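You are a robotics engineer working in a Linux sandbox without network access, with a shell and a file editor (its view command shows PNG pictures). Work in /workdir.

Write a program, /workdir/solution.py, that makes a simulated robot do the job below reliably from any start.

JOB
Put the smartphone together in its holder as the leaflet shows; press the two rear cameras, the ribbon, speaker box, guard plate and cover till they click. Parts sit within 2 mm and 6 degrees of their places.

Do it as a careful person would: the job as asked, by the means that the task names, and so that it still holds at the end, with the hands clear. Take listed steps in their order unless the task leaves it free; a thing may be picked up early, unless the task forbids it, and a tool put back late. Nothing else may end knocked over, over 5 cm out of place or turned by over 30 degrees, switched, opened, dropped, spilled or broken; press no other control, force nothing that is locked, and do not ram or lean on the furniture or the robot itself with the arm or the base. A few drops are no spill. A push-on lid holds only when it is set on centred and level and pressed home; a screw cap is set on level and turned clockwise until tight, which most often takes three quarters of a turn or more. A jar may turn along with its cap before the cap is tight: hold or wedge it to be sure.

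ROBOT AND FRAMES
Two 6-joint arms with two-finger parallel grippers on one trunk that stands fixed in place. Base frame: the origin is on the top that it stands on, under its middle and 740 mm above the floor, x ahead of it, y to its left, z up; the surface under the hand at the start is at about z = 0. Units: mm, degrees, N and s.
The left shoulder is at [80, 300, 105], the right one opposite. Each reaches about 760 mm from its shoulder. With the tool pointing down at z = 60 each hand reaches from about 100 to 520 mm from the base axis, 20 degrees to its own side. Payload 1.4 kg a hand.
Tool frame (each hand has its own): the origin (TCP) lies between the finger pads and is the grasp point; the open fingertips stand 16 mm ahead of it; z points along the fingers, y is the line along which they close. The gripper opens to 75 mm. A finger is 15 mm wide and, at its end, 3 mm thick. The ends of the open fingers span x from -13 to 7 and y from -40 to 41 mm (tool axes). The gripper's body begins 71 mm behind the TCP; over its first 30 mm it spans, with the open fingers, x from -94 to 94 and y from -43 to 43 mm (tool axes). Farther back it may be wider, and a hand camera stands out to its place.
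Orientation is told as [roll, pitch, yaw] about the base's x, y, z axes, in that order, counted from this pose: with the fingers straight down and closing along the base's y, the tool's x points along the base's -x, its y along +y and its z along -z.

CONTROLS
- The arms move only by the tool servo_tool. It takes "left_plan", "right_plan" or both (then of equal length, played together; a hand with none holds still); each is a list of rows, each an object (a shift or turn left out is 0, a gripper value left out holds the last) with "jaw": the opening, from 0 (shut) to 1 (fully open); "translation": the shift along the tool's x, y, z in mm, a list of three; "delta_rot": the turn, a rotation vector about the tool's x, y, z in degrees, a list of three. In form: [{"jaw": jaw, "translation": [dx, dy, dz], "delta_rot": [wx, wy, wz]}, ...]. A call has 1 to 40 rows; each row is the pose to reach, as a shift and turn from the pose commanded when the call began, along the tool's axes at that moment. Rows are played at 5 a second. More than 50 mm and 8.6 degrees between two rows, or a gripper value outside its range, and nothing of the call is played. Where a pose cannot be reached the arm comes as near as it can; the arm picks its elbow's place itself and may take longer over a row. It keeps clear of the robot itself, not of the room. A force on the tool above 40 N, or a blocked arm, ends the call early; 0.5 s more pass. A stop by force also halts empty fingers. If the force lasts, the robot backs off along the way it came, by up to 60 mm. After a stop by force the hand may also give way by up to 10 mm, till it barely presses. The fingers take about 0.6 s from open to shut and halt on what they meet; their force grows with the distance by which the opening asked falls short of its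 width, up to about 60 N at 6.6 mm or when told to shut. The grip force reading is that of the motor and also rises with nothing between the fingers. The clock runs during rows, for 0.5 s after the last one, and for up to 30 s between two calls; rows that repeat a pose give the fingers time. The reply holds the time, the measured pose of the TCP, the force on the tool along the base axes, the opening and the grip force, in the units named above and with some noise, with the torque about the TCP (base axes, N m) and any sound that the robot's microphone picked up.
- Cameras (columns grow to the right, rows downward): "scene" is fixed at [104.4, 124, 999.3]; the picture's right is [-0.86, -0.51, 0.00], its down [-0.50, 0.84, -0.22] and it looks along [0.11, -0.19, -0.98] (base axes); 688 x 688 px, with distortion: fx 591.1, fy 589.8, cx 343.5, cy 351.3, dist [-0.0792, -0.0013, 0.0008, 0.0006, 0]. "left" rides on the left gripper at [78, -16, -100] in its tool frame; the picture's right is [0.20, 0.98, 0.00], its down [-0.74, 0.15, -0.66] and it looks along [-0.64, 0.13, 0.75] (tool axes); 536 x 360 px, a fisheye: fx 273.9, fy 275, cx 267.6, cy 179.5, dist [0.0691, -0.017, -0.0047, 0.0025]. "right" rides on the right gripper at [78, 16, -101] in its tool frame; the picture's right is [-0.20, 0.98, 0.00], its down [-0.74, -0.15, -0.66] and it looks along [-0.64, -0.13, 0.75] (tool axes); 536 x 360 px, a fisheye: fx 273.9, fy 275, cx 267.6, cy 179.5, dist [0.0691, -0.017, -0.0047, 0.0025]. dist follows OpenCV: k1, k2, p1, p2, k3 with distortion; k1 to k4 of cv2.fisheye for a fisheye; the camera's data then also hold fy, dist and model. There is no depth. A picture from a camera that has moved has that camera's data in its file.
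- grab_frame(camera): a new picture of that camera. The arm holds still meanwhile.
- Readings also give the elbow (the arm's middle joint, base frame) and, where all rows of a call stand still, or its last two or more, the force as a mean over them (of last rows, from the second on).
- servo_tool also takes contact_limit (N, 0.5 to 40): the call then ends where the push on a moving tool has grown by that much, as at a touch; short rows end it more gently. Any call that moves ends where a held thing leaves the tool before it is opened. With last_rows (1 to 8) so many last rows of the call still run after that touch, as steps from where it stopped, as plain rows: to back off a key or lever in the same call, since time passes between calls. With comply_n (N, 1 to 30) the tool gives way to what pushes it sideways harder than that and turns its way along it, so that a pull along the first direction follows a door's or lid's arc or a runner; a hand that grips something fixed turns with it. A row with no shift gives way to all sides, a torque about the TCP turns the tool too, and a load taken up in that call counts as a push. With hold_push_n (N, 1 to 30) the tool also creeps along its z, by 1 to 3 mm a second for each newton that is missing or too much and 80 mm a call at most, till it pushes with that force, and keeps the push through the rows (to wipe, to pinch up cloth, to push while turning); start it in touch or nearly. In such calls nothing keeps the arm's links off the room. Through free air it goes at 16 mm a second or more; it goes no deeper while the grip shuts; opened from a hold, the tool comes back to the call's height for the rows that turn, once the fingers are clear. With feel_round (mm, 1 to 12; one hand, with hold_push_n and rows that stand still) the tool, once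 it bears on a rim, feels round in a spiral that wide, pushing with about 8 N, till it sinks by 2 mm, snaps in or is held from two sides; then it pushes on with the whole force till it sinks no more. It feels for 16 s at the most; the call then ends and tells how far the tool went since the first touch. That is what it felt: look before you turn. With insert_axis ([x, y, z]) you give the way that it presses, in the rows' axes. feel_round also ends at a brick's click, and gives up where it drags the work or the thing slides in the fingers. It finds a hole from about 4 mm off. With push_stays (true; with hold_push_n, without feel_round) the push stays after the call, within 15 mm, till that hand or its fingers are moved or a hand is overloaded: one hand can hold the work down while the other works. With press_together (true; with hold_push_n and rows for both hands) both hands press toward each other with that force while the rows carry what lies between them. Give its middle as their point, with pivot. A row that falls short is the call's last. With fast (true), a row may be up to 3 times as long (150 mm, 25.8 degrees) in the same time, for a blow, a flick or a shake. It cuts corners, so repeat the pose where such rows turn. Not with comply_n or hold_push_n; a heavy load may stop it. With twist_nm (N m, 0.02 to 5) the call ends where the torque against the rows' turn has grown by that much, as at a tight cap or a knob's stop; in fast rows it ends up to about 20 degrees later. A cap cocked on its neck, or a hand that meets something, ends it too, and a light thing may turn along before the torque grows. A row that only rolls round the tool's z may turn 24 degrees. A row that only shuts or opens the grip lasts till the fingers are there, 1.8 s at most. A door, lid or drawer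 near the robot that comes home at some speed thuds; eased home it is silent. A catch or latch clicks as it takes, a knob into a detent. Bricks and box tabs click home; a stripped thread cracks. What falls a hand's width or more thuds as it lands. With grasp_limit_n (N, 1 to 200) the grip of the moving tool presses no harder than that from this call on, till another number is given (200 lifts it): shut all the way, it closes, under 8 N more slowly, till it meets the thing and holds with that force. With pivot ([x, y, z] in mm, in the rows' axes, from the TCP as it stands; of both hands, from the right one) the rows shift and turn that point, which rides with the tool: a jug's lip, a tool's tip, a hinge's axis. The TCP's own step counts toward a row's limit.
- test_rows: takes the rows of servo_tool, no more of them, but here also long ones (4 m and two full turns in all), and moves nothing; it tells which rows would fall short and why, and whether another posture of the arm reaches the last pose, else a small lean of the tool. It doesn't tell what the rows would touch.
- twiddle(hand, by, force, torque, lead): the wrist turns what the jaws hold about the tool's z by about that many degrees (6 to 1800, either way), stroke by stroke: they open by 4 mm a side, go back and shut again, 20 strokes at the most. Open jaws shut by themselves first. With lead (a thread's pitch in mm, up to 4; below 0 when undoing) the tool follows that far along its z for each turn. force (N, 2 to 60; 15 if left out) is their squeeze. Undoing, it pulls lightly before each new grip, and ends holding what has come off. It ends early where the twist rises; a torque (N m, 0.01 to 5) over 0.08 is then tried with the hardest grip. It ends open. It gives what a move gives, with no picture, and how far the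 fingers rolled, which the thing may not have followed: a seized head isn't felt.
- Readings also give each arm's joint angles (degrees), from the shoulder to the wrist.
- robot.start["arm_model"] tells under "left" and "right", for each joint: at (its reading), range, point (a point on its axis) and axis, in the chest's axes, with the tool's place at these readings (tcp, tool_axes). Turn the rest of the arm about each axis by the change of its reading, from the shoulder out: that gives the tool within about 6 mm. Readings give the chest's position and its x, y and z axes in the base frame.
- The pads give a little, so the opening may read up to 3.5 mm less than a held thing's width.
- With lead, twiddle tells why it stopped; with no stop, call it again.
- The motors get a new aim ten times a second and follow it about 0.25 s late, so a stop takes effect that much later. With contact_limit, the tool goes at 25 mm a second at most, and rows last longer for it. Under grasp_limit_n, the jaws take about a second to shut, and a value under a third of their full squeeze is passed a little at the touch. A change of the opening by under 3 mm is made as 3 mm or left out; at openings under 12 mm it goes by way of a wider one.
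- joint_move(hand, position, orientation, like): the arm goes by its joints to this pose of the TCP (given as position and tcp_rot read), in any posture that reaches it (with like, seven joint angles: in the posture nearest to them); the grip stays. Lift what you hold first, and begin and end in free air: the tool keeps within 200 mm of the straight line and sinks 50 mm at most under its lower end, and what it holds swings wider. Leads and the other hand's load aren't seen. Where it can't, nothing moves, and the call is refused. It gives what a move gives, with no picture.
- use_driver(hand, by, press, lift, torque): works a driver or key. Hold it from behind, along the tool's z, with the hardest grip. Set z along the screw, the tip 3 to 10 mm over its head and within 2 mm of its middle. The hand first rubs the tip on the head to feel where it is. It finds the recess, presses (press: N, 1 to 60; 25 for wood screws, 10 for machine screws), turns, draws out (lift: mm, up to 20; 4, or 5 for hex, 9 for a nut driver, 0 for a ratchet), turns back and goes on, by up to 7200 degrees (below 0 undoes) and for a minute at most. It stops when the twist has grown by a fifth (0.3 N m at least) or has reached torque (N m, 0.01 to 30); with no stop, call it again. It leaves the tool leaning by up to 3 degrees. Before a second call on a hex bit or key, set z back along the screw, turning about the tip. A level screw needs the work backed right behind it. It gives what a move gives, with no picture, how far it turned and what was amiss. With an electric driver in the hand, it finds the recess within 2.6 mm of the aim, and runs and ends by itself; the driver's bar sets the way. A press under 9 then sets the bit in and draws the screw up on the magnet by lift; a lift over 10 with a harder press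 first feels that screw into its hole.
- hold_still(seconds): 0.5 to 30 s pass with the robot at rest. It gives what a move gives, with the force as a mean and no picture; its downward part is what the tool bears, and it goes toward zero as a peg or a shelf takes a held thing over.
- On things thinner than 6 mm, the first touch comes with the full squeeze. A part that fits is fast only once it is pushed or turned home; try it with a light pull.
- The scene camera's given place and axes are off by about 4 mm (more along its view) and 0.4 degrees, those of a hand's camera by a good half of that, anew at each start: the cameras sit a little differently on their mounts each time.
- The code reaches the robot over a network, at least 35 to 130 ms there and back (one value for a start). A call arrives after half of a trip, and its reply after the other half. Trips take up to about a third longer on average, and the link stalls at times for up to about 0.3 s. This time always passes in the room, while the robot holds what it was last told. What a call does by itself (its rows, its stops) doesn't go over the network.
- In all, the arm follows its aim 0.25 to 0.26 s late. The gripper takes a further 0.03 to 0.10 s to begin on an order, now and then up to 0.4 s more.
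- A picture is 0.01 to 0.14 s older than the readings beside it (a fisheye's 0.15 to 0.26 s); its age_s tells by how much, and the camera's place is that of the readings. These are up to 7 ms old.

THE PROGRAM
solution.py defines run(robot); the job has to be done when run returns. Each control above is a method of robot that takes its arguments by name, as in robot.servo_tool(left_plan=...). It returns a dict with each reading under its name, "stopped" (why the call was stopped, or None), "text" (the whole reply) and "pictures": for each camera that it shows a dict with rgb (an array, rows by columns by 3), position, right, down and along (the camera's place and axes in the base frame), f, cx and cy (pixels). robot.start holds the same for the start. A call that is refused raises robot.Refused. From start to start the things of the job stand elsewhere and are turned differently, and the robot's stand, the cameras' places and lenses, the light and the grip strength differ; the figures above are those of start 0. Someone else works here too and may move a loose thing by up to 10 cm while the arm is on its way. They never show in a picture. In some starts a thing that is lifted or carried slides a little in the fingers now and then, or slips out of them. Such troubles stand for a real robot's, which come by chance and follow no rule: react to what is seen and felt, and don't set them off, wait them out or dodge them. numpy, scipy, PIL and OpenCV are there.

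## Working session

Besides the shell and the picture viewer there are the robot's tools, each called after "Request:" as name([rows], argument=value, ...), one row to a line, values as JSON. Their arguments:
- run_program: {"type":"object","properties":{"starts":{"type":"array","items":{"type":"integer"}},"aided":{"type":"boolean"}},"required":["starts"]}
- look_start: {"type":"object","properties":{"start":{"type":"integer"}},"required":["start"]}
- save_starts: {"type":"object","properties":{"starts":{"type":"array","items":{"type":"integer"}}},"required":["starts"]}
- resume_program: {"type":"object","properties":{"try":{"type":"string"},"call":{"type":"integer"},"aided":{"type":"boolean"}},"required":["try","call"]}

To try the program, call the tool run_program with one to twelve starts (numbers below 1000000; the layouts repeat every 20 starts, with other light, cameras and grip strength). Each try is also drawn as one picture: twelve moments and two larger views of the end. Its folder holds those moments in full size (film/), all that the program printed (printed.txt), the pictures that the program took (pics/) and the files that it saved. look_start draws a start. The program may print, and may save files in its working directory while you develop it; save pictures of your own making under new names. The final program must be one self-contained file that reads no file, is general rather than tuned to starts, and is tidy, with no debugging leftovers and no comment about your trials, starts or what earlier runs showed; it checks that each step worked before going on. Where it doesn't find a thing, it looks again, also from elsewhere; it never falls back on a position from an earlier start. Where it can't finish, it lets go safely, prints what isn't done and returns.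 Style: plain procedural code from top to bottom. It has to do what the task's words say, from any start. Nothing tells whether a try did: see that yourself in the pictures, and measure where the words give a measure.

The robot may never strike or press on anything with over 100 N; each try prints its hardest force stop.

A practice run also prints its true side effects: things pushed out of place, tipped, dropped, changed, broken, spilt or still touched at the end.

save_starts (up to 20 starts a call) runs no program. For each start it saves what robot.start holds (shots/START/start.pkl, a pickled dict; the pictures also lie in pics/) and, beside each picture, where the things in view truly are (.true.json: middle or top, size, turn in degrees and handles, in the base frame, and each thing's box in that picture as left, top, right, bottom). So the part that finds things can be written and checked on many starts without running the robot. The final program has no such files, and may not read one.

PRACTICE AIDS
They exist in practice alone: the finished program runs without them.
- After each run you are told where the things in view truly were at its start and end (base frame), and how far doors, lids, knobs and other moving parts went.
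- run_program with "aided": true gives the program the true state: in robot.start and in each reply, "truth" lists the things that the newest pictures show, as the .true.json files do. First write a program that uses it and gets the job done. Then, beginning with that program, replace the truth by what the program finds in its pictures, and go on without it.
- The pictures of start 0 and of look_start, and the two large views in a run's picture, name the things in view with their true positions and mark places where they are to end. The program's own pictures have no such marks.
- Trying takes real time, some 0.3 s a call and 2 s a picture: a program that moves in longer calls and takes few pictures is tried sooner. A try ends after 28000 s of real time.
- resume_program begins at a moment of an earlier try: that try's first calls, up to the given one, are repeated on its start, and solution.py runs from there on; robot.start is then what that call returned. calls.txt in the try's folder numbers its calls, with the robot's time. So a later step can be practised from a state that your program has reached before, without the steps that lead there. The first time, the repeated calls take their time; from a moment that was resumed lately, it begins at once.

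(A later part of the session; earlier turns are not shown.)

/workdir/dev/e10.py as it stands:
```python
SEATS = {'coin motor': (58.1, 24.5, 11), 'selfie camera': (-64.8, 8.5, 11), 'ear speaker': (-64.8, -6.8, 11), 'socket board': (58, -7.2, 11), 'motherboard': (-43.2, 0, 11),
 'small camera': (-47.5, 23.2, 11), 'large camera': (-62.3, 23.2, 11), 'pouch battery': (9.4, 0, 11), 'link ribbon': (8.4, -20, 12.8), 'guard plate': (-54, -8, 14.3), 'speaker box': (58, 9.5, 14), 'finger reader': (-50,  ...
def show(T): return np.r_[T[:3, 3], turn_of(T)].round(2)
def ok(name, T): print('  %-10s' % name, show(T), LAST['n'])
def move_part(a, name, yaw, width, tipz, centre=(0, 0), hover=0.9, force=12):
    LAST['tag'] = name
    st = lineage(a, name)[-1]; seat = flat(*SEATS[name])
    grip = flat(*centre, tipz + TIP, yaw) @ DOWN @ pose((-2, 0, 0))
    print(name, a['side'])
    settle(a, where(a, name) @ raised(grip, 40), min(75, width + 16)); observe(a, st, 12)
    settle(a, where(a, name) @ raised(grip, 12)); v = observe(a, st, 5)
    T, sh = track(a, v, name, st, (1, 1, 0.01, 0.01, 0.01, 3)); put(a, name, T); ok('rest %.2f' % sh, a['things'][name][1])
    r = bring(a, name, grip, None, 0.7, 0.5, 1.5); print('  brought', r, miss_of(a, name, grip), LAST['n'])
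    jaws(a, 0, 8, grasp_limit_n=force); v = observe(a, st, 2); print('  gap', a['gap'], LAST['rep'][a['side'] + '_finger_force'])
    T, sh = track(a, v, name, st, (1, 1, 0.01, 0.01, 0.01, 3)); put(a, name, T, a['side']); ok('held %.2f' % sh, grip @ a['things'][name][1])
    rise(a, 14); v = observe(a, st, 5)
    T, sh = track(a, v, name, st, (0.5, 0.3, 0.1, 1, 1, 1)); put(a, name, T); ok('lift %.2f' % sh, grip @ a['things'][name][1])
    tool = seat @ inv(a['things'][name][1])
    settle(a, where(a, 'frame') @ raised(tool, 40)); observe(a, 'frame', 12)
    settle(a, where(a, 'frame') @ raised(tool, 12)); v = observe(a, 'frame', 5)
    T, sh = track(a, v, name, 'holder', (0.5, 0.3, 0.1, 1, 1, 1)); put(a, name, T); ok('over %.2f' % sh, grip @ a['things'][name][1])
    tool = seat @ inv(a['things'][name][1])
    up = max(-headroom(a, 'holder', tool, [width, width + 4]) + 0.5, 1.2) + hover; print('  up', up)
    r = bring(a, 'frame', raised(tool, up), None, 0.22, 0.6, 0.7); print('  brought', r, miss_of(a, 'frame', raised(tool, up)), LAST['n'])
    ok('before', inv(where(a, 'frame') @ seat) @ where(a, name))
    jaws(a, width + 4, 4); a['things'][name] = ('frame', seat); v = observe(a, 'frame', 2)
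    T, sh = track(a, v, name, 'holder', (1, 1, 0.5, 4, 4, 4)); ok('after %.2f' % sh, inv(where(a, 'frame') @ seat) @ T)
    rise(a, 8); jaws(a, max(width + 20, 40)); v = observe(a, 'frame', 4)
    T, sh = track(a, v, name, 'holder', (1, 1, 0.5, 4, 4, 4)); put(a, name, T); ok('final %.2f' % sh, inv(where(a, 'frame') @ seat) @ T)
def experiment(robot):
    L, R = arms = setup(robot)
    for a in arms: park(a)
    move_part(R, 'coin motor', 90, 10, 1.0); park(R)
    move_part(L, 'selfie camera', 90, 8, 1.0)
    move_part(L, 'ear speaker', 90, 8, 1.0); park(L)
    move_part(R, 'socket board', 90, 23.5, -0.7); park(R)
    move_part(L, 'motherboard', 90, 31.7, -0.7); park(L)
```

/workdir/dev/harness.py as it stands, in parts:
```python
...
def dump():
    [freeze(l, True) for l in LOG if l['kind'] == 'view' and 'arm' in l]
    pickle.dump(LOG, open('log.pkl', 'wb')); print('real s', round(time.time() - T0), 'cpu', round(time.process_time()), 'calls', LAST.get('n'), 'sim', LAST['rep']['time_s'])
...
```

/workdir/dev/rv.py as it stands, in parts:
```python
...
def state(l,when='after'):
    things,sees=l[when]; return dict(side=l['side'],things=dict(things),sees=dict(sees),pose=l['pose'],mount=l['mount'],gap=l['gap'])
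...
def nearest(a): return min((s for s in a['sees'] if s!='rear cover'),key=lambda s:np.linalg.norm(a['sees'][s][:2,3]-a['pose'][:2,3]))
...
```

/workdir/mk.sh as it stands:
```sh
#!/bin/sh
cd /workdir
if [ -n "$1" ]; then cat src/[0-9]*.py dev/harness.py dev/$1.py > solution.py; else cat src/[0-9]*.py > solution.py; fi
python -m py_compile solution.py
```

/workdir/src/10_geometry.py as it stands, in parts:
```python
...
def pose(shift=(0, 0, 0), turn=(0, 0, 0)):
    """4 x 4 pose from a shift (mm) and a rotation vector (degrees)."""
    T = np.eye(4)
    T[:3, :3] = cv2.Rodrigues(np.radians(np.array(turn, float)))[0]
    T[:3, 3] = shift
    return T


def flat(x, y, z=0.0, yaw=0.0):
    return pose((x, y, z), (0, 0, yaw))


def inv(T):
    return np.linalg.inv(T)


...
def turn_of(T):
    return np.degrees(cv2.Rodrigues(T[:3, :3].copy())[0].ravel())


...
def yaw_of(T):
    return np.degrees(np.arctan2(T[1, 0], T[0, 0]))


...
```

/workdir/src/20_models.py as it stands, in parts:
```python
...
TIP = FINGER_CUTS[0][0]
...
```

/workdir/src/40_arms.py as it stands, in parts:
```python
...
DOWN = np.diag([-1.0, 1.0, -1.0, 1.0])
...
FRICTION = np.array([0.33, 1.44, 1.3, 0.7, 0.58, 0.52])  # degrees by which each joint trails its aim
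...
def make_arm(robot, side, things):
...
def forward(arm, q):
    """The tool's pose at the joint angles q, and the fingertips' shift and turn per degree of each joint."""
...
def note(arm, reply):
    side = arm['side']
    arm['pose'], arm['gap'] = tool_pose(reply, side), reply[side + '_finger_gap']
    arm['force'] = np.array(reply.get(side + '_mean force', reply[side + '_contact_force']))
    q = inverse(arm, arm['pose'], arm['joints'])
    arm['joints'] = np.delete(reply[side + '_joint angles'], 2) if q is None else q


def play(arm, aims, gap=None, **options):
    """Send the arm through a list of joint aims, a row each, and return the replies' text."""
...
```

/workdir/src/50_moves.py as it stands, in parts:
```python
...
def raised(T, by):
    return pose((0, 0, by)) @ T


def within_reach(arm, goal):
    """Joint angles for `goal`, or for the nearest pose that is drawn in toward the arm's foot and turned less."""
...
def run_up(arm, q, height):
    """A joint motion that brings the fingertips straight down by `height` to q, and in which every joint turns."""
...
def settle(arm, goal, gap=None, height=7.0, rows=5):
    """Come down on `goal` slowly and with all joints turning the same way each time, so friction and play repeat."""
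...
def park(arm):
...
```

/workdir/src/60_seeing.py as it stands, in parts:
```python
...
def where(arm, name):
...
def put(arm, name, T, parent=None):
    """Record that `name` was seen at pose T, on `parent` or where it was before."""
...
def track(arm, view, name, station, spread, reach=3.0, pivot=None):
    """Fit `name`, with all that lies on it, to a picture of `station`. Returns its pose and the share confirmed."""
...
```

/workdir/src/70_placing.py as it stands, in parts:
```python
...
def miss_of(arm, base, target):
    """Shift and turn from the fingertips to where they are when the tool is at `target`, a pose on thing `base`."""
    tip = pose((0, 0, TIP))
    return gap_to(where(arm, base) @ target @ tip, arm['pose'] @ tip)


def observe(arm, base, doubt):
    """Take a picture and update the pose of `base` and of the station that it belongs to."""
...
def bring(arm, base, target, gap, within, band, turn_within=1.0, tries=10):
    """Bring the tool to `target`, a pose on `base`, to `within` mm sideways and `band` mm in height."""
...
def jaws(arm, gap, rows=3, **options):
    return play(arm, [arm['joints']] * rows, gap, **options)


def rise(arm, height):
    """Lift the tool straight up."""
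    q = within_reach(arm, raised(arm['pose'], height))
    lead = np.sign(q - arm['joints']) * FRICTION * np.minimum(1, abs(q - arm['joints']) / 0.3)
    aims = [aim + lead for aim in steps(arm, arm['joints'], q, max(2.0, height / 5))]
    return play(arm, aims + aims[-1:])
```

View /tmp/v.png

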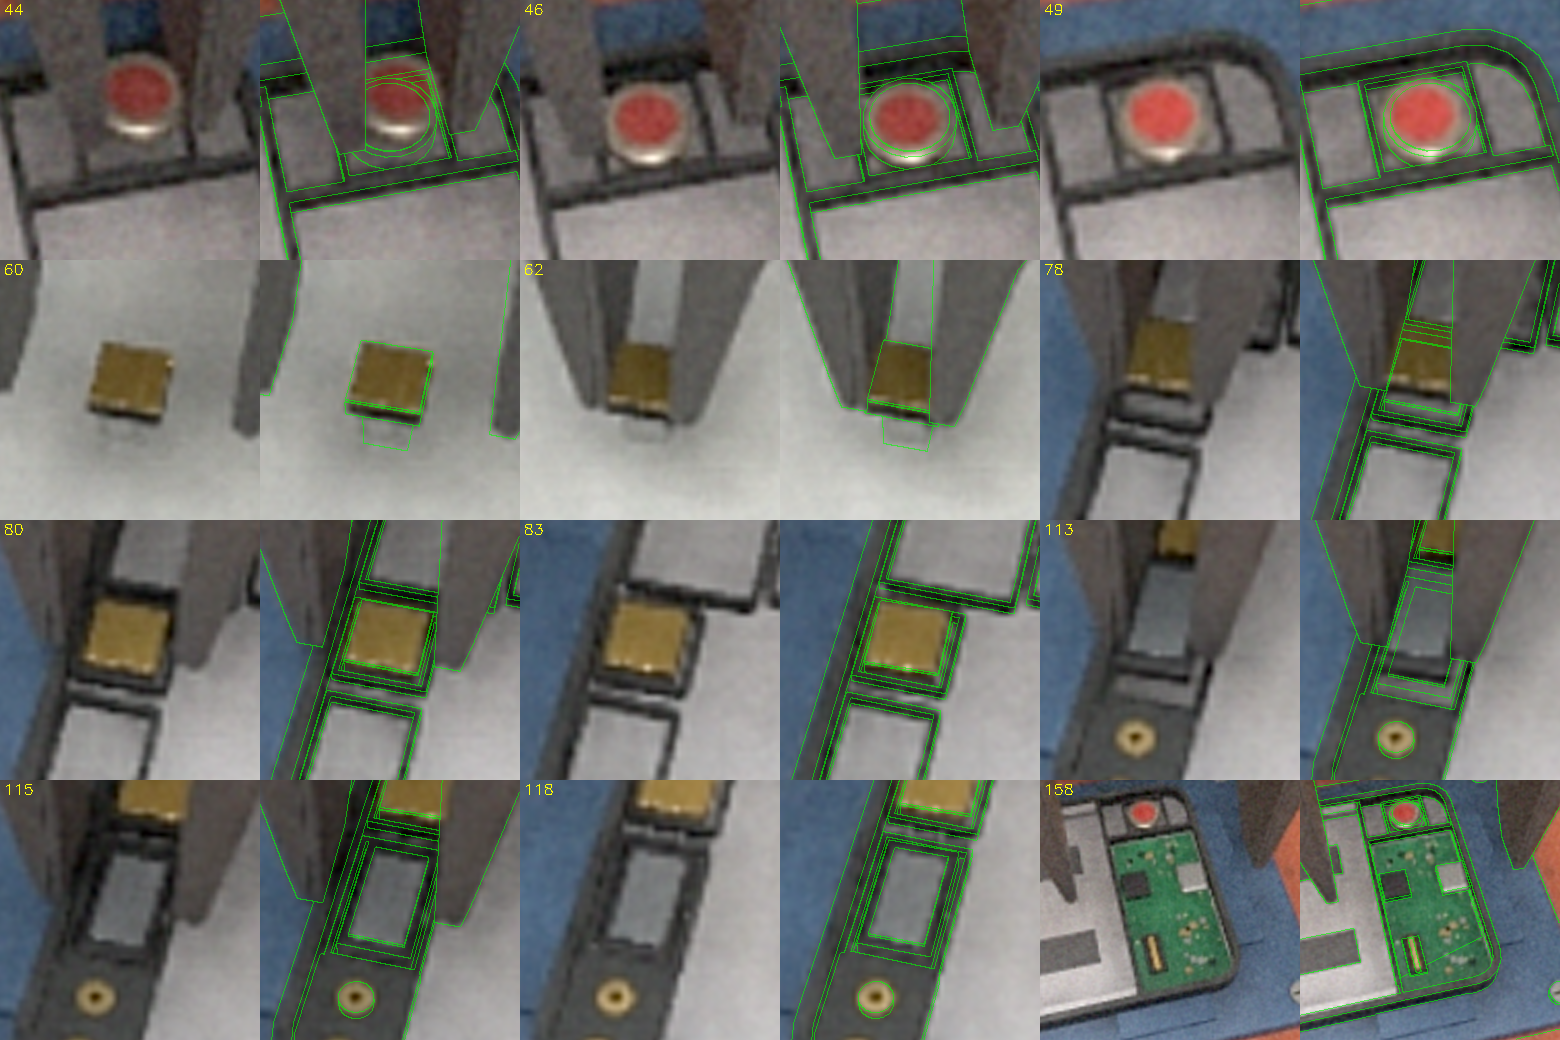

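```bash
cd /workdir && cat > dev/stiff.py <<'EOF'
import sys; sys.path.insert(0,'/workdir/dev')
from lib import *
class R: pass
rows=[]
for run in ('009_start0','008_start3','008_start5','012_start0'):
    st=run.split('start')[1]
    L=pickle.load(open(f'/workdir/runs/{run}/log.pkl','rb')); r=R(); r.start=pickle.load(open(f'/workdir/shots/{st}/start.pkl','rb'))
    for side in ('left','right'):
        arm=make_arm(r,side,{}); last=None
        for l in L:
            if l['kind']=='call':
                last=l['rep']
                if 'out of reach' in last['text']: break
                if 'hold_push_n' in l['kw'] and side+'_plan' in l['kw']: break
            elif l['side']==side:
                J=forward(arm,l['joints'])[1]; F=np.array(last.get(side+'_mean force',last[side+'_contact_force'])); M=np.array(last[side+'_torque'])
                tip=l['pose'][:3,2]*TIP; Jv=np.degrees(J[:3])/1000; Jv=Jv-np.cross(J[3:].T,tip/1000).T
                rows.append((run,side,l['aim']-l['joints'],Jv,J[3:],F,M))
for run in sorted({r[0] for r in rows}):
  for side in ('left','right'):
    rs=[r for r in rows if r[0]==run and r[1]==side]
    for nm,f in (('full',lambda Jv,Jw:np.linalg.inv(np.r_[Jv,Jw].T)[:3]),('force only',lambda Jv,Jw:np.linalg.pinv(Jv.T)),('3 joints',lambda Jv,Jw:np.c_[np.linalg.inv(Jv[:,:3].T),np.zeros((3,3))])):
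        A=np.concatenate([np.c_[-f(r[3],r[4])*r[2],np.eye(3)] for r in rs]); b=np.concatenate([r[5] for r in rs])
        x=np.linalg.lstsq(A,b,rcond=None)[0]; print(run,side,len(rs),nm,x,'res',np.std(b-A@x).round(2))
    A=np.concatenate([np.c_[-np.linalg.inv(np.r_[r[3],r[4]].T)[3:]*r[2],np.eye(3)] for r in rs]); b=np.concatenate([r[6] for r in rs])
    x=np.linalg.lstsq(A,b,rcond=None)[0]; print('   torque',x,'res',np.std(b-A@x).round(3),b.std().round(3))
EOF
python dev/stiff.py
```

```text
008_start3 left 7 full [  2.72   0.53   0.41   0.64 204.21  -0.17  -0.13   3.18   0.41] res 0.51
008_start3 left 7 force only [-0.28  0.73  2.74  0.74  0.1   2.35 -0.1   2.19 -0.26] res 0.63
008_start3 left 7 3 joints [-0.24 -0.02  0.85  0.   -0.    0.   -0.53  3.07 -2.11] res 0.85
   torque [ 0.17  0.04 -0.04  0.14  0.05  0.02  0.03 -0.01 -0.06] res 0.018 0.039
008_start3 right 17 full [-0.58  0.89  0.49  0.25 14.19  1.1  -0.39 -0.03  0.05] res 0.82
008_start3 right 17 force only [-0.7   3.19  2.87  1.03 -0.37  2.1  -0.04 -1.42 -7.83] res 1.33
008_start3 right 17 3 joints [ 0.09  1.38  0.59 -0.    0.    0.   -0.1  -1.45 -6.57] res 1.75
   torque [-0.09  0.01 -0.02  0.09  0.08  0.04  0.01  0.01  0.04] res 0.022 0.044
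008_start5 left 7 full [ 0.28  0.98 -0.46 -0.87 -3.41 -2.11 -0.53  7.73 -5.29] res 0.64
008_start5 left 7 force only [-6.08  2.82  0.81  1.82 -7.07  1.54 -3.48  4.69 -8.6 ] res 0.53
008_start5 left 7 3 joints [-1.63  1.83 -0.86  0.    0.    0.   -0.91  6.02 -8.36] res 0.83
   torque [-0.14 -0.05  0.11 -0.09 -0.02 -0.01 -0.06  0.11 -0.05] res 0.016 0.062
008_start5 right 19 full [ 0.46  0.8   0.7   0.27 -3.17  0.12  0.05 -0.6   0.18] res 0.92
008_start5 right 19 force only [ 0.83  1.81  2.82  0.   -0.27 -2.37 -0.87 -1.01 -3.77] res 1.39
008_start5 right 19 3 joints [ 0.15  0.69  0.71 -0.   -0.    0.   -0.85 -1.44 -3.24] res 2.2
   torque [ 0.12 -0.04  0.13 -0.05  0.05 -0.    0.01 -0.    0.06] res 0.019 0.053
009_start0 left 26 full [-0.02  0.02  0.07  0.78 -3.19  0.07 -3.43  6.16  0.68] res 1.31
009_start0 left 26 force only [-0.67  0.44  4.35  1.07  0.45 12.25 -0.36  0.97 -1.32] res 1.31
009_start0 left 26 3 joints [ 0.19  1.75  1.06 -0.    0.    0.    0.62 -0.74 -7.64] res 1.87
   torque [ 0.04 -0.07  0.04 -0.01 -0.   -0.04 -0.12 -0.01 -0.07] res 0.025 0.059
009_start0 right 26 full [-0.04  0.42  0.18  0.65 -1.43  0.33 -2.3  -3.55  0.15] res 0.44
009_start0 right 26 force only [-0.17  0.77  2.81  0.75 -0.55  1.16 -1.37 -2.82 -1.49] res 0.43
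009_start0 right 26 3 joints [ 0.64  1.7   1.05 -0.   -0.    0.    1.75  0.61 -9.31] res 0.88
   torque [ 0.01  0.08 -0.03  0.05 -0.01  0.    0.02  0.08  0.05] res 0.019 0.033
012_start0 left 43 full [ 0.21  0.82  0.8  -0.09  8.9  -0.04  0.21  0.52 -0.29] res 0.93
012_start0 left 43 force only [-0.97  0.47  3.26  0.04 -0.23  5.71  0.27  0.48 -0.49] res 1.35
012_start0 left 43 3 joints [-0.04  0.3   1.23  0.    0.    0.   -0.09  1.05 -1.89] res 1.66
   torque [ 0.02  0.01 -0.    0.06  0.05  0.08  0.01 -0.01 -0.01] res 0.024 0.039
012_start0 right 42 full [ 0.51  0.85  0.64 -0.04 -3.54  0.14 -0.36 -0.1  -0.27] res 0.67
012_start0 right 42 force only [ 0.1   0.57  3.15  0.05 -0.35  0.94 -0.32 -0.2  -0.23] res 1.01
012_start0 right 42 3 joints [ 0.37  0.19  1.24 -0.   -0.    0.   -0.5  -0.4  -1.34] res 1.26
   torque [-0.06  0.   -0.    0.08  0.09  0.06 -0.01 -0.01  0.01] res 0.025 0.048
```

```bash
cd /workdir && cat > /tmp/a.py <<'EOF'
import sys; sys.path.insert(0,'/workdir/dev')
from lib import *
class R: pass
L=pickle.load(open(f'/workdir/runs/009_start0/log.pkl','rb')); r=R(); r.start=pickle.load(open(f'/workdir/shots/0/start.pkl','rb'))
for side,lo,hi in (('left',40,64),('right',100,124)):
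    arm=make_arm(r,side,{})
    for l in L:
        if l['kind']=='call':
            last=l['rep']
            if lo<l['n']<hi and ('hold_push_n' in l['kw'] or l['name']!='servo_tool'): print(l['name'],[x for x in last['text'].split('\n') if not x.startswith(('left_' if side=='right' else 'right_','chest'))])
        elif l['side']==side and lo<l['n']<hi:
            J=forward(arm,l['joints'])[1]; F=np.array(last.get(side+'_mean force',last[side+'_contact_force'])); M=np.array(last[side+'_torque'])
            tip=l['pose'][:3,2]*TIP; Jv=np.degrees(J[:3])/1000; Jv=Jv-np.cross(J[3:].T,tip/1000).T
            print(l['n'],'d',l['aim']-l['joints'],'F',F,'M',M,'tau',Jv.T@F+J[3:].T@M,np.delete(last[side+'_joint angles'],2))
print(arm['points'],arm['axes'])
EOF
python /tmp/a.py
```

```text
42 d [ 0.41  1.32 -0.51  0.15  0.81  0.69] F [-3.9  6.1 -0.3] M [-0.07  0.05 -0.06] tau [ 0.07  0.65  2.    1.71  0.   -0.32] [53.8 42.5 68.1 69.2 92.3 52.5]
44 d [ 0.46  1.4  -0.47  0.06  0.89  0.44] F [-3.5  6.8  1.6] M [-0.09  0.04 -0.06] tau [-0.23 -0.12  1.64  1.82  0.07 -0.36] [53.9 42.5 68.  69.3 92.5 52.9]
46 d [ 0.36  1.61 -0.37 -0.14  0.7   0.51] F [-4.7  8.2 -0.1] M [-0.06  0.02 -0.09] tau [-0.08  0.72  2.53  2.24  0.11 -0.44] [54.3 42.7 67.5 69.7 93.3 53.1]
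48 d [ 0.53  1.8  -0.31 -0.23  1.15  0.87] F [-5.8  8.2  1. ] M [-0.04  0.04 -0.07] tau [ 0.29  0.36  2.48  2.45 -0.07 -0.43] [54.4 42.9 67.2 70.  93.6 53.1]
50 d [ 0.52  2.05  0.37 -1.03  1.13  0.86] F [-3.36  6.65  3.25] M [-0.03  0.02 -0.08] tau [-0.22 -0.76  1.25  1.86  0.08 -0.37] [54.4 42.9 67.2 69.9 93.7 53.1]
52 d [ 0.5   2.22  1.18 -2.01  1.13  0.85] F [0.44 0.87 6.66] M [ 0.08  0.17 -0.05] tau [-0.31 -2.49 -1.21  0.45 -0.11 -0.11] [54.4 43.  67.2 69.8 93.7 53.1]
54 d [ 0.5   2.44  1.83 -2.88  1.13  0.85] F [ 2.74 -2.07 10.52] M [ 0.14  0.17 -0.03] tau [-0.48 -4.29 -3.03 -0.3  -0.14  0.03] [54.4 43.  67.2 69.8 93.7 53.1]
servo_tool ['time_s: 65.3', 'left_position: [287.1, -58.1, 26.3]', 'left_tcp_rot: [-3.8, -1.1, -1.0]', 'left_contact_force: [1.8, -0.3, 19.3]', 'left_mean force: [4.12, -3.05, 14.52]', 'left_torque: [0.32, 0.12, 0.03]', 'left_finger_gap: 0.0', 'left_finger_force: 45.8', 'left_joint angles: [52.4, 38.9, 0.0, 74.8, 62.6, 88.5, 51.4]', 'left_elbow: [172.7, 153.0, 311.0]', "left joints allow a turn about the tool's z of: [170.0, -60.0]"]
58 d [ 0.23  2.09 -3.81  3.66  0.69 -0.01] F [ 4.12 -3.05 14.52] M [0.32 0.12 0.03] tau [-0.81 -5.9  -4.5  -0.68 -0.22  0.21] [52.4 38.9 74.8 62.6 88.5 51.4]
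joint_move ['time_s: 67.6', 'left_position: [292.0, -62.1, 94.2]', 'left_tcp_rot: [-4.0, -1.6, -1.0]', 'left_contact_force: [-3.0, 6.1, -2.2]', 'left_torque: [-0.1, -0.02, -0.02]', 'left_finger_gap: 0.0', 'left_finger_force: 46.0', 'left_joint angles: [52.3, 39.3, 0.0, 58.6, 77.9, 88.8, 51.2]', 'left_elbow: [175.0, 152.0, 309.1]']
101 d [ 0.32  1.35 -0.9   0.35  0.75  0.64] F [-3.8 -6.8 -0.7] M [0.06 0.04 0.06] tau [-0.57  0.79  2.51  1.78  0.09  0.11] [ 52.6  27.4  93.2  61.5  91.5 -38.8]
103 d [ 0.44  1.49 -0.91  0.34  0.93  0.56] F [-4.6 -7.1  0.6] M [0.12 0.02 0.04] tau [-0.45  0.37  2.42  1.95  0.03  0.17] [ 52.6  27.5  93.1  61.6  91.6 -38.6]
105 d [ 0.17  1.54 -0.83  0.12  0.42  0.47] F [-3.8 -6.7  0.6] M [0.07 0.02 0.08] tau [-0.52  0.35  2.21  1.8   0.12  0.09] [ 52.9  27.8  92.8  61.9  92.2 -38.4]
107 d [ 0.16  1.49 -0.32 -0.52  0.46  0.64] F [-3.6 -5.4  0.9] M [0.07 0.03 0.08] tau [-0.27  0.17  1.79  1.54  0.01  0.08] [ 53.2  28.5  91.9  62.7  92.8 -38.3]
109 d [ 0.12  1.85 -0.43 -0.46  0.32  0.29] F [-3.5 -6.8  1.4] M [0.09 0.02 0.07] tau [-0.63  0.07  2.    1.79  0.17  0.09] [ 53.6  28.7  91.7  62.9  93.6 -37.7]
111 d [ 0.05  2.22  0.12 -1.27  0.16  0.23] F [-2.94 -4.71  4.79] M [0.13 0.03 0.07] tau [-0.28 -1.2   0.69  1.45  0.14  0.06] [ 53.6  28.8  91.7  62.8  93.7 -37.6]
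113 d [-0.05  2.49  0.82 -2.34 -0.03  0.03] F [-2.7  -3.51  7.24] M [0.11 0.05 0.05] tau [-0.08 -2.04 -0.09  1.34  0.15  0.06] [ 53.7  28.8  91.7  62.7  93.9 -37.5]
115 d [-0.08  2.85  1.42 -3.32 -0.17  0.  ] F [-1.76 -1.85  9.89] M [0.04 0.1  0.07] tau [ 0.08 -2.94 -1.1   1.11  0.22 -0.01] [ 53.7  28.9  91.7  62.7  94.  -37.4]
servo_tool ['time_s: 134.8', 'right_position: [292.3, -51.5, 26.2]', 'right_tcp_rot: [-0.6, -0.8, 90.9]', 'right_contact_force: [-0.2, 2.4, 21.6]', 'right_mean force: [1.37, 3.59, 15.85]', 'right_torque: [-0.11, 0.1, 0.0]', 'right_finger_gap: 0.0', 'right_finger_force: 45.9', 'right_joint angles: [51.6, 24.5, 0.0, 97.4, 57.2, 90.0, -39.3]', 'right_elbow: [140.0, -199.1, 345.0]', "right joints allow a turn about the tool's z of: [160.0, -80.0]"]
119 d [-0.36  1.4  -2.37  2.3  -1.13 -0.6 ] F [ 1.37  3.59 15.85] M [-0.11  0.1   0.  ] tau [ 0.49 -5.2  -4.35 -0.26  0.24 -0.07] [ 51.6  24.5  97.4  57.2  90.  -39.3]
joint_move ['time_s: 136.8', 'right_position: [297.8, -46.0, 83.8]', 'right_tcp_rot: [0.2, -0.7, 91.0]', 'right_contact_force: [-0.2, 1.2, -3.3]', 'right_torque: [0.01, -0.12, -0.04]', 'right_finger_gap: 0.0', 'right_finger_force: 46.0', 'right_joint angles: [51.2, 24.1, 0.0, 84.5, 71.0, 89.4, -39.7]', 'right_elbow: [139.9, -200.2, 346.0]']
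[[  60.  -300.1   64. ]
 [  80.  -299.9  104.9]
 [ 195.4 -299.1  342.4]
 [ 446.9 -297.2  361.1]
 [ 485.  -296.9  286.3]
 [ 444.8 -296.8  251.8]] [[ 0.    0.    1.  ]
 [-0.01  1.    0.  ]
 [-0.01  1.    0.  ]
 [-0.01  1.    0.  ]
 [-1.   -0.01  0.02]
 [-0.02  0.01 -1.  ]]
```

```bash
cd /workdir && cat >> dev/harness.py <<'EOF'
def checkpoint(arms):
    pickle.dump([{k: v for k, v in a.items() if k != 'robot'} for a in arms], open('state_%d.pkl' % (LAST['n'] + LAST.get('base', 0)), 'wb'))
def restore(robot, run, n):
    import glob
    arms = pickle.load(open(glob.glob('/workdir/runs/%s*/state_%d.pkl' % (run, n))[0], 'rb')); LAST['base'] = n
    for a in arms: a['robot'] = robot; note(a, robot.start)
    return arms
def show(T): return np.r_[T[:3, 3], turn_of(T)].round(2)
def ok(name, T): print('  %-10s' % name, show(T), LAST['n'])
EOF
cat > /tmp/a.py <<'EOF'
import sys; sys.path.insert(0,'/workdir/dev')
from lib import *
class R: pass
L=pickle.load(open(f'/workdir/runs/012_start0/log.pkl','rb')); r=R(); r.start=pickle.load(open(f'/workdir/shots/0/start.pkl','rb'))
V=[l for l in L if l['kind']=='view']; things=dict(V[-1]['after'][0]); arms=[]
for side in ('left','right'):
    a=make_arm(r,side,things); l=[l for l in V if l['side']==side][-1]; a['mount']=l['mount']; a['sees']=dict(l['after'][1])
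    foot=flat(*a['points'][0,:2],0,np.sign(a['points'][0,1])*30); a['aim']=a['joints']=within_reach(a,foot@flat(210,0,130)@DOWN); del a['robot']; arms.append(a)
pickle.dump(arms,open('/workdir/runs/012_start0/state_181.pkl','wb'))
EOF
python /tmp/a.py
cat >> src/70_placing.py <<'EOF'


def lean(arm, force):
    """Joint offsets with which the fingertips push straight down with `force`."""
    torque = -np.degrees(forward(arm, arm['joints'])[1][2]) / 1000 * force
    return torque / STIFFNESS + np.sign(torque) * FRICTION * (0, 1, 1, 0, 0, 0)
EOF
sed -i 's/^FRICTION = \(.*\)$/FRICTION = \1\nSTIFFNESS = np.array([1.4, 1.4, 1.4, 0.17, 0.17, 0.17])  # N m per degree/' src/40_arms.py
python - <<'EOF'
s=open('/workdir/dev/e10.py').read()
s=s[:s.index('def experiment')].replace("def show(T): return np.r_[T[:3, 3], turn_of(T)].round(2)\n","").replace("def ok(name, T): print('  %-10s' % name, show(T), LAST['n'])\n","")
s=s.replace("jaws(a, 0, 8, grasp_limit_n=force)","jaws(a, width - 2.5, 8, grasp_limit_n=force)").replace("hover=0.9, force=12","hover=0.9, force=15, over=1.2").replace("+ 0.5, 1.2)","+ 0.5, over)")
s+='''
def press(a, name, spot, yaw, forces=(8, 14, 20, 27)):
    target = flat(*spot[:2], spot[2] + TIP + 1.5, yaw) @ DOWN @ pose((-1.35, 0, 0)); st = 'holder'
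    settle(a, where(a, name) @ raised(target, 8), 0); observe(a, 'frame', 5)
    r = bring(a, name, target, None, 0.6, 0.8, 2); print('  at press', r, miss_of(a, name, target), LAST['n'])
    turn = run_up(a, a['joints'], 2.5); play(a, [a['joints'] + np.sign(turn) * FRICTION + turn * t for t in (0, .33, .66, 1, 1)]); observe(a, 'frame', 2)
    print('  touch', miss_of(a, name, target)); q = a['joints']; last = a['aim']
    for f in forces:
        end = q + lean(a, f); text = play(a, [last + (end - last) * t for t in (.25, .5, .75, 1, 1, 1, 1)]); last = end; observe(a, 'frame', 2)
        print('  press', f, 'F', a['force'], miss_of(a, name, target), LAST['n'])
        if 'click' in text: break
    play(a, [last + (q - last) * t for t in (.25, .5, .75, 1, 1)]); rise(a, 10); jaws(a, 40); v = observe(a, 'frame', 4)
    T, sh = track(a, v, name, 'holder', (1, 1, 1, 3, 3, 3)); put(a, name, T); ok('pressed %.2f' % sh, inv(where(a, 'frame') @ flat(*SEATS[name])) @ T)
'''
open('/workdir/dev/x10.py','w').write(s)
open('/workdir/dev/e11.py','w').write(s+'''
def experiment(robot):
    L, R = arms = restore(robot, '012', 181)
    move_part(L, 'small camera', 90, 10, 2.5); press(L, 'small camera', (0, 0, 6.5), 90)
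    move_part(L, 'large camera', 90, 13.1, 4.0); press(L, 'large camera', (0, 0, 7.2), 90); park(L); checkpoint(arms)
    move_part(R, 'pouch battery', 180, 55.8, 1.0, over=2.6); checkpoint(arms); park(R)
''')
EOF
./mk.sh e11
```

```text
(no output)
```

Request:
resume_program(try="012_start0", call=181)

```text
start 0: the program ran to its end; ended at 703 s after 403 calls; force stops 0; side effects: none; picture: runs/013_start0/film.png
truly, at the start (base frame, mm): ear speaker middle [290.0, 238.0, 13.0], turned -92.0 degrees; selfie camera middle [287.0, 183.0, 13.0], turned -92.0 degrees; coin motor middle [391.0, -366.0, 13.0], turned -90.0 degrees; motherboard middle [375.0, 221.0, 12.0], turned -92.0 degrees; socket board middle [306.0, -273.0, 13.0], turned -90.0 degrees; pouch battery middle [391.0, -282.0, 13.0], turned -90.0 degrees; finger reader middle [285.0, 128.0, 12.0], turned -92.0 degrees; large camera middle [224.0, 225.0, 15.0], turned -92.0 degrees; small camera middle [221.0, 150.0, 14.0], turned -92.0 degrees; link ribbon middle [236.0, -315.0, 10.0], turned -90.0 degrees; speaker box middle [306.0, -353.0, 12.0], turned -90.0 degrees; guard plate middle [369.0, 141.0, 12.0], turned -92.0 degrees; rear cover middle [433.0, -97.0, 4.0], turned 99.0 degrees; large parts rest middle [321.0, -315.0, 6.0], turned -90.0 degrees; green slim plug middle [395.0, 406.0, 4.0], turned -90.0 degrees; small parts rest middle [302.0, 182.0, 6.0], turned -92.0 degrees
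truly, at the end (base frame, mm): ear speaker middle [299.0, 25.0, 15.0], turned -88.0 degrees; selfie camera middle [312.0, 25.0, 14.0], turned -90.0 degrees; coin motor middle [328.0, -98.0, 15.0], turned -91.0 degrees; motherboard middle [304.0, 3.0, 14.0], turned -90.0 degrees; socket board middle [296.0, -98.0, 14.0], turned -90.0 degrees; pouch battery middle [281.0, -49.0, 17.0], turned -91.0 degrees; finger reader middle [285.0, 128.0, 12.0], turned -92.0 degrees; large camera middle [327.0, 22.0, 17.0], turned -89.0 degrees; small camera middle [327.0, 7.0, 17.0], turned -87.0 degrees; link ribbon middle [236.0, -315.0, 10.0], turned -90.0 degrees; speaker box middle [306.0, -353.0, 12.0], turned -90.0 degrees; guard plate middle [369.0, 141.0, 12.0], turned -92.0 degrees; rear cover middle [433.0, -97.0, 4.0], turned 99.0 degrees; green dock lead middle [290.0, 425.0, 2.0]; yellow dock lead middle [290.0, 514.0, 2.0]; large parts rest middle [321.0, -315.0, 6.0], turned -90.0 degrees
 held 0.40  [ 0.06  0.25 -0.03  0.11 -0.62 -0.61] 16
  lift 0.38  [ 0.08  0.25 -0.03 -0.16 -0.61 -0.62] 18
  over 0.38  [ 0.23  0.23 -0.03  0.07 -0.39 -0.92] 22
  up 2.1
  brought True [-0.07 -0.05 -0.13  0.15  0.15  0.06] 138
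  before     [-0.04  0.08  2.23  0.15 -0.15 -0.06] 138
  after 0.34 [0.2  0.75 0.2  3.05 0.26 1.6 ] 140
  final 0.35 [0.34 0.7  0.16 2.79 0.5  1.69] 143
  at press True [-0.16  0.22 -0.79  0.14 -0.25  0.07] 149
  touch [-2.36  1.19 -0.7  -1.43  0.64 -0.05]
   [152] heard: snap
  press 8 F [ 1.48 -1.06 12.29] [-2.29  1.28  0.83 -1.74  0.77 -0.16] 153
  press 14 F [ 1.66 -2.19 18.33] [-2.3   1.3   0.89 -1.75  0.82 -0.12] 155
  press 20 F [ 1.05 -1.21 23.12] [-2.3   1.33  0.96 -1.75  0.83 -0.09] 157
  press 27 F [ 2.4  -2.59 29.31] [-2.28  1.34  1.04 -1.73  0.86 -0.07] 159
  pressed 0.41 [1.05 0.5  0.02 3.53 0.75 2.56] 163
large camera left
  rest 0.41  [-40.02 -80.15  11.     0.     0.     0.48] 167
  brought True [ 0.09  0.66  1.06 -0.02  0.04  0.1 ] 185
  gap 12.0 18.8
  held 0.41  [ 0.03 -0.35  1.42  0.02  0.22  2.96] 187
  lift 0.46  [ 0.08 -0.31  1.43  0.49  0.08  3.26] 189
  over 0.64  [-0.05  0.09  1.46  1.69  0.3   3.25] 193
  up 4.090460700017866
  brought True [-0.08 -0.04 -0.85 -0.26 -0.04 -0.67] 243
  before     [-0.    0.12  4.94 -0.02  0.3   0.66] 243
  after 0.78 [-0.09  0.69  0.17  2.02  1.33 -0.5 ] 245
  final 0.88 [ 0.04  0.64  0.1   2.23 -0.41 -3.25] 248
  at press True [ 0.29  0.52 -0.79  0.23 -0.08  0.13] 252
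  touch [-0.03  1.37 -1.   -2.01  0.72 -0.22]
   [255] heard: snap
  press 8 F [ 2.26 -2.23 13.74] [ 0.29  1.26  0.46 -2.42  0.78 -0.33] 256
  press 14 F [-0.13  0.09 17.24] [ 0.29  1.26  0.46 -2.51  0.87 -0.32] 258
  press 20 F [ 0.03  0.04 22.96] [ 0.32  1.27  0.48 -2.65  0.89 -0.32] 260
  press 27 F [-0.92  1.4  27.18] [ 0.34  1.27  0.49 -2.73  0.89 -0.28] 262
  pressed 0.93 [ 0.04  0.58 -0.36  2.78 -0.48 -0.97] 266
pouch battery right
  rest 0.45  [-31.98  70.15  11.    -0.     0.     0.33] 271
  brought True [ 0.06 -0.46  0.42 -1.26 -0.02  0.37] 279
  gap 55.5 10.6
  held 0.54  [ 0.34 -0.04  0.33 -0.13 -1.28 -0.01] 281
  lift 0.45  [ 0.33  0.03  0.35 -0.55 -1.24 -0.04] 283
  over 0.53  [ 0.44  0.05  0.36 -0.23 -0.8  -0.02] 287
  up 4.875261728905025
  brought True [ 0.09 -0.07  0.24 -0.22 -0.45  0.12] 397
  before     [-0.07 -0.09  4.62 -0.46  0.21 -0.11] 397
  after 0.57 [-1.23 -0.24  1.65 -2.83  0.57  0.51] 399
  final 0.67 [-1.06 -0.3   1.94 -2.92  0.79  0.36] 402
real s 776 cpu 82 calls 403 sim 703.2
```

```bash
cd /workdir && head -8 runs/013_start0/printed.txt; cat > dev/tr.py <<'EOF'
"""trace: python dev/tr.py RUN from to station -> tip pose in station per view"""
import sys; sys.path.insert(0,'/workdir/dev')
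from rv import *
L=pickle.load(open(glob.glob(f'/workdir/runs/{sys.argv[1]}*/log.pkl')[0],'rb')); lo,hi=int(sys.argv[2]),int(sys.argv[3])
for l in L:
    if l['kind']=='call': last=l
    elif lo<=l['n']<=hi:
        a=state(l); st=sys.argv[4] if len(sys.argv)>4 else nearest(a); T=inv(where(a,st))@a['pose']@pose((0,0,TIP))@DOWN; s=l['side']
        print(l['n'],s[0],len(last['kw'].get(s+'_plan',[])),'tip',T[:3,3],'tilt',turn_of(T@flat(0,0,0,-yaw_of(T)))[:2],'yaw %.1f'%yaw_of(T),'gap',l['gap'],'d',(l['aim']-l['joints']).round(1),'F',np.round(last['rep'].get(s+'_mean force',last['rep'][s+'_contact_force'])),'fr',a['things']['frame'][1][:2,3])
EOF
python dev/tr.py 013 283 330 holder; python dev/rv.py 013 battery:287,289,301,340,397,402:70
```

```text
small camera left
  rest 0.60  [ 35.25 -80.19  11.    -0.     0.     0.05] 4
  brought True [ 0.13  0.14 -0.25 -0.41 -0.04  0.12] 14
  gap 9.0 34.3
  held 0.40  [ 0.06  0.25 -0.03  0.11 -0.62 -0.61] 16
  lift 0.38  [ 0.08  0.25 -0.03 -0.16 -0.61 -0.62] 18
  over 0.38  [ 0.23  0.23 -0.03  0.07 -0.39 -0.92] 22
  up 2.1
283 r 7 tip [241.89  97.51  30.03] tilt [0.71 0.9 ] yaw -179.6 gap 55.5 d [ 0.1 -1.4 -0.9  0.5  0.1  0.1] F [-0. -0. -4.] fr [ 0.19 -0.04]
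285 r 16 tip [ 7.79 -0.38 51.78] tilt [0.63 1.  ] yaw 179.8 gap 55.5 d [ 0.4  1.  -1.   0.6  0.7  0.4] F [-5. -6. -3.] fr [0.66 0.1 ]
287 r 9 tip [ 7.98 -0.47 23.07] tilt [0.62 1.  ] yaw -179.8 gap 55.5 d [ 0.3  1.  -1.   0.7  0.7  0.4] F [-4. -6. -2.] fr [0.29 0.32]
289 r 9 tip [ 7.49  0.61 16.69] tilt [0.31 0.59] yaw -179.5 gap 55.5 d [ 0.4  0.9 -0.8  0.5  0.7  0.5] F [-4. -6. -2.] fr [ 0.4  -0.03]
291 r 5 tip [ 6.89  0.47 16.68] tilt [0.12 1.  ] yaw -179.7 gap 55.5 d [ 0.1  0.1 -0.1  0.2  0.9  0.7] F [ 1.  1. -0.] fr [ 0.66 -0.4 ]
293 r 5 tip [ 7.5  -0.1  16.78] tilt [-0.08  0.89] yaw -179.7 gap 55.5 d [ 0.2  0.1 -0.   0.8  0.4  0.3] F [ 0.  0. -0.] fr [ 0.93 -0.83]
295 r 5 tip [ 7.83 -0.14 16.88] tilt [-0.2   0.78] yaw -179.1 gap 55.5 d [0.2 0.  0.  0.8 0.8 0.9] F [2. 2. 0.] fr [ 1.07 -0.85]
297 r 5 tip [ 7.72 -0.43 16.77] tilt [-0.19  0.79] yaw -179.5 gap 55.5 d [0.1 0.  0.  0.1 0.2 1. ] F [1. 2. 0.] fr [ 0.64 -1.1 ]
299 r 5 tip [ 7.57 -1.57 16.45] tilt [-0.38  0.9 ] yaw -179.9 gap 55.5 d [ 0.1  0.1 -0.1  0.2  0.9  0.8] F [-1. -2. -1.] fr [ 0.97 -1.06]
301 r 5 tip [ 7.69 -1.02 16.36] tilt [-0.18  0.9 ] yaw -179.8 gap 55.5 d [ 0.1  0.1 -0.2  0.3  0.9  0.7] F [1. 1. 0.] fr [ 0.97 -1.42]
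303 r 5 tip [ 7.19 -1.94 16.33] tilt [-0.27  0.8 ] yaw 179.9 gap 55.5 d [ 0.   0.  -0.1  0.2  0.3  0.6] F [ 0. -1. -1.] fr [ 0.51 -1.88]
305 r 5 tip [ 7.2  -1.84 16.33] tilt [-0.28  0.8 ] yaw -179.9 gap 55.5 d [ 0.   0.  -0.1  0.2  0.3  0.7] F [-1. -2. -1.] fr [ 0.51 -2.21]
307 r 9 tip [ 6.97 -3.23 16.1 ] tilt [0.11 0.79] yaw -179.4 gap 55.5 d [ 0.3  1.  -1.   0.7  1.   0.8] F [-4. -6. -2.] fr [ 0.53 -2.24]
309 r 5 tip [ 6.77 -1.9  16.23] tilt [0.19 0.88] yaw -178.8 gap 55.5 d [ 0.1 -0.   0.1  0.1  0.8  0.9] F [2. 2. 1.] fr [ 0.53 -2.44]
311 r 5 tip [ 7.27 -2.14 16.23] tilt [0.09 0.88] yaw -178.9 gap 55.5 d [0.1 0.  0.  0.9 0.3 0.3] F [1. 2. 0.] fr [ 0.99 -2.71]
313 r 5 tip [ 8.19 -3.51 16.31] tilt [-0.11  0.67] yaw -178.8 gap 55.5 d [ 0.1  0.1 -0.1  0.7  0.4  0.4] F [ 0.  0. -0.] fr [ 0.96 -2.34]
315 r 5 tip [ 9.31 -2.78 16.34] tilt [0.1  0.28] yaw -178.8 gap 55.5 d [ 0.1 -0.  -0.   0.4  0.7  0.4] F [-1. -2. -1.] fr [ 0.97 -2.13]
317 r 5 tip [ 7.72 -1.79 16.24] tilt [0.3  0.69] yaw -179.2 gap 55.5 d [ 0.1 -0.   0.   0.5  0.2  0.9] F [ 0. -0. -1.] fr [ 1.06 -2.42]
319 r 5 tip [ 7.5  -1.58 16.14] tilt [0.31 0.79] yaw -179.6 gap 55.5 d [ 0.2 -0.   0.  -0.1  0.3  1. ] F [-1. -1. -0.] fr [ 0.9  -2.47]
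321 r 5 tip [ 6.88 -2.8  16.11] tilt [0.21 0.79] yaw -179.4 gap 55.5 d [ 0.  -0.   0.   0.7  0.8  0.5] F [ 1.  0. -0.] fr [ 0.85 -2.49]
323 r 5 tip [ 8.53 -2.82 16.43] tilt [-0.11  0.57] yaw -178.5 gap 55.5 d [0.1 0.  0.  0.5 0.3 0.7] F [-0. -1. -0.] fr [ 1.13 -2.48]
325 r 9 tip [ 9.34 -3.95 16.01] tilt [0.19 0.47] yaw -178.5 gap 55.5 d [ 0.3  1.2 -1.4  0.7  0.8  0.5] F [-4. -7. -1.] fr [ 0.8 -2. ]
327 r 9 tip [ 8.54 -2.58 15.83] tilt [0.38 0.57] yaw -178.0 gap 55.5 d [ 0.3  1.3 -1.6  1.   0.7  0.5] F [-3. -7. -2.] fr [ 0.73 -1.96]
329 r 5 tip [ 7.9  -1.85 15.84] tilt [0.46 0.77] yaw -177.8 gap 55.5 d [ 0.   0.  -0.   0.6  0.1  0.5] F [1. 1. 0.] fr [ 0.9  -2.43]
```

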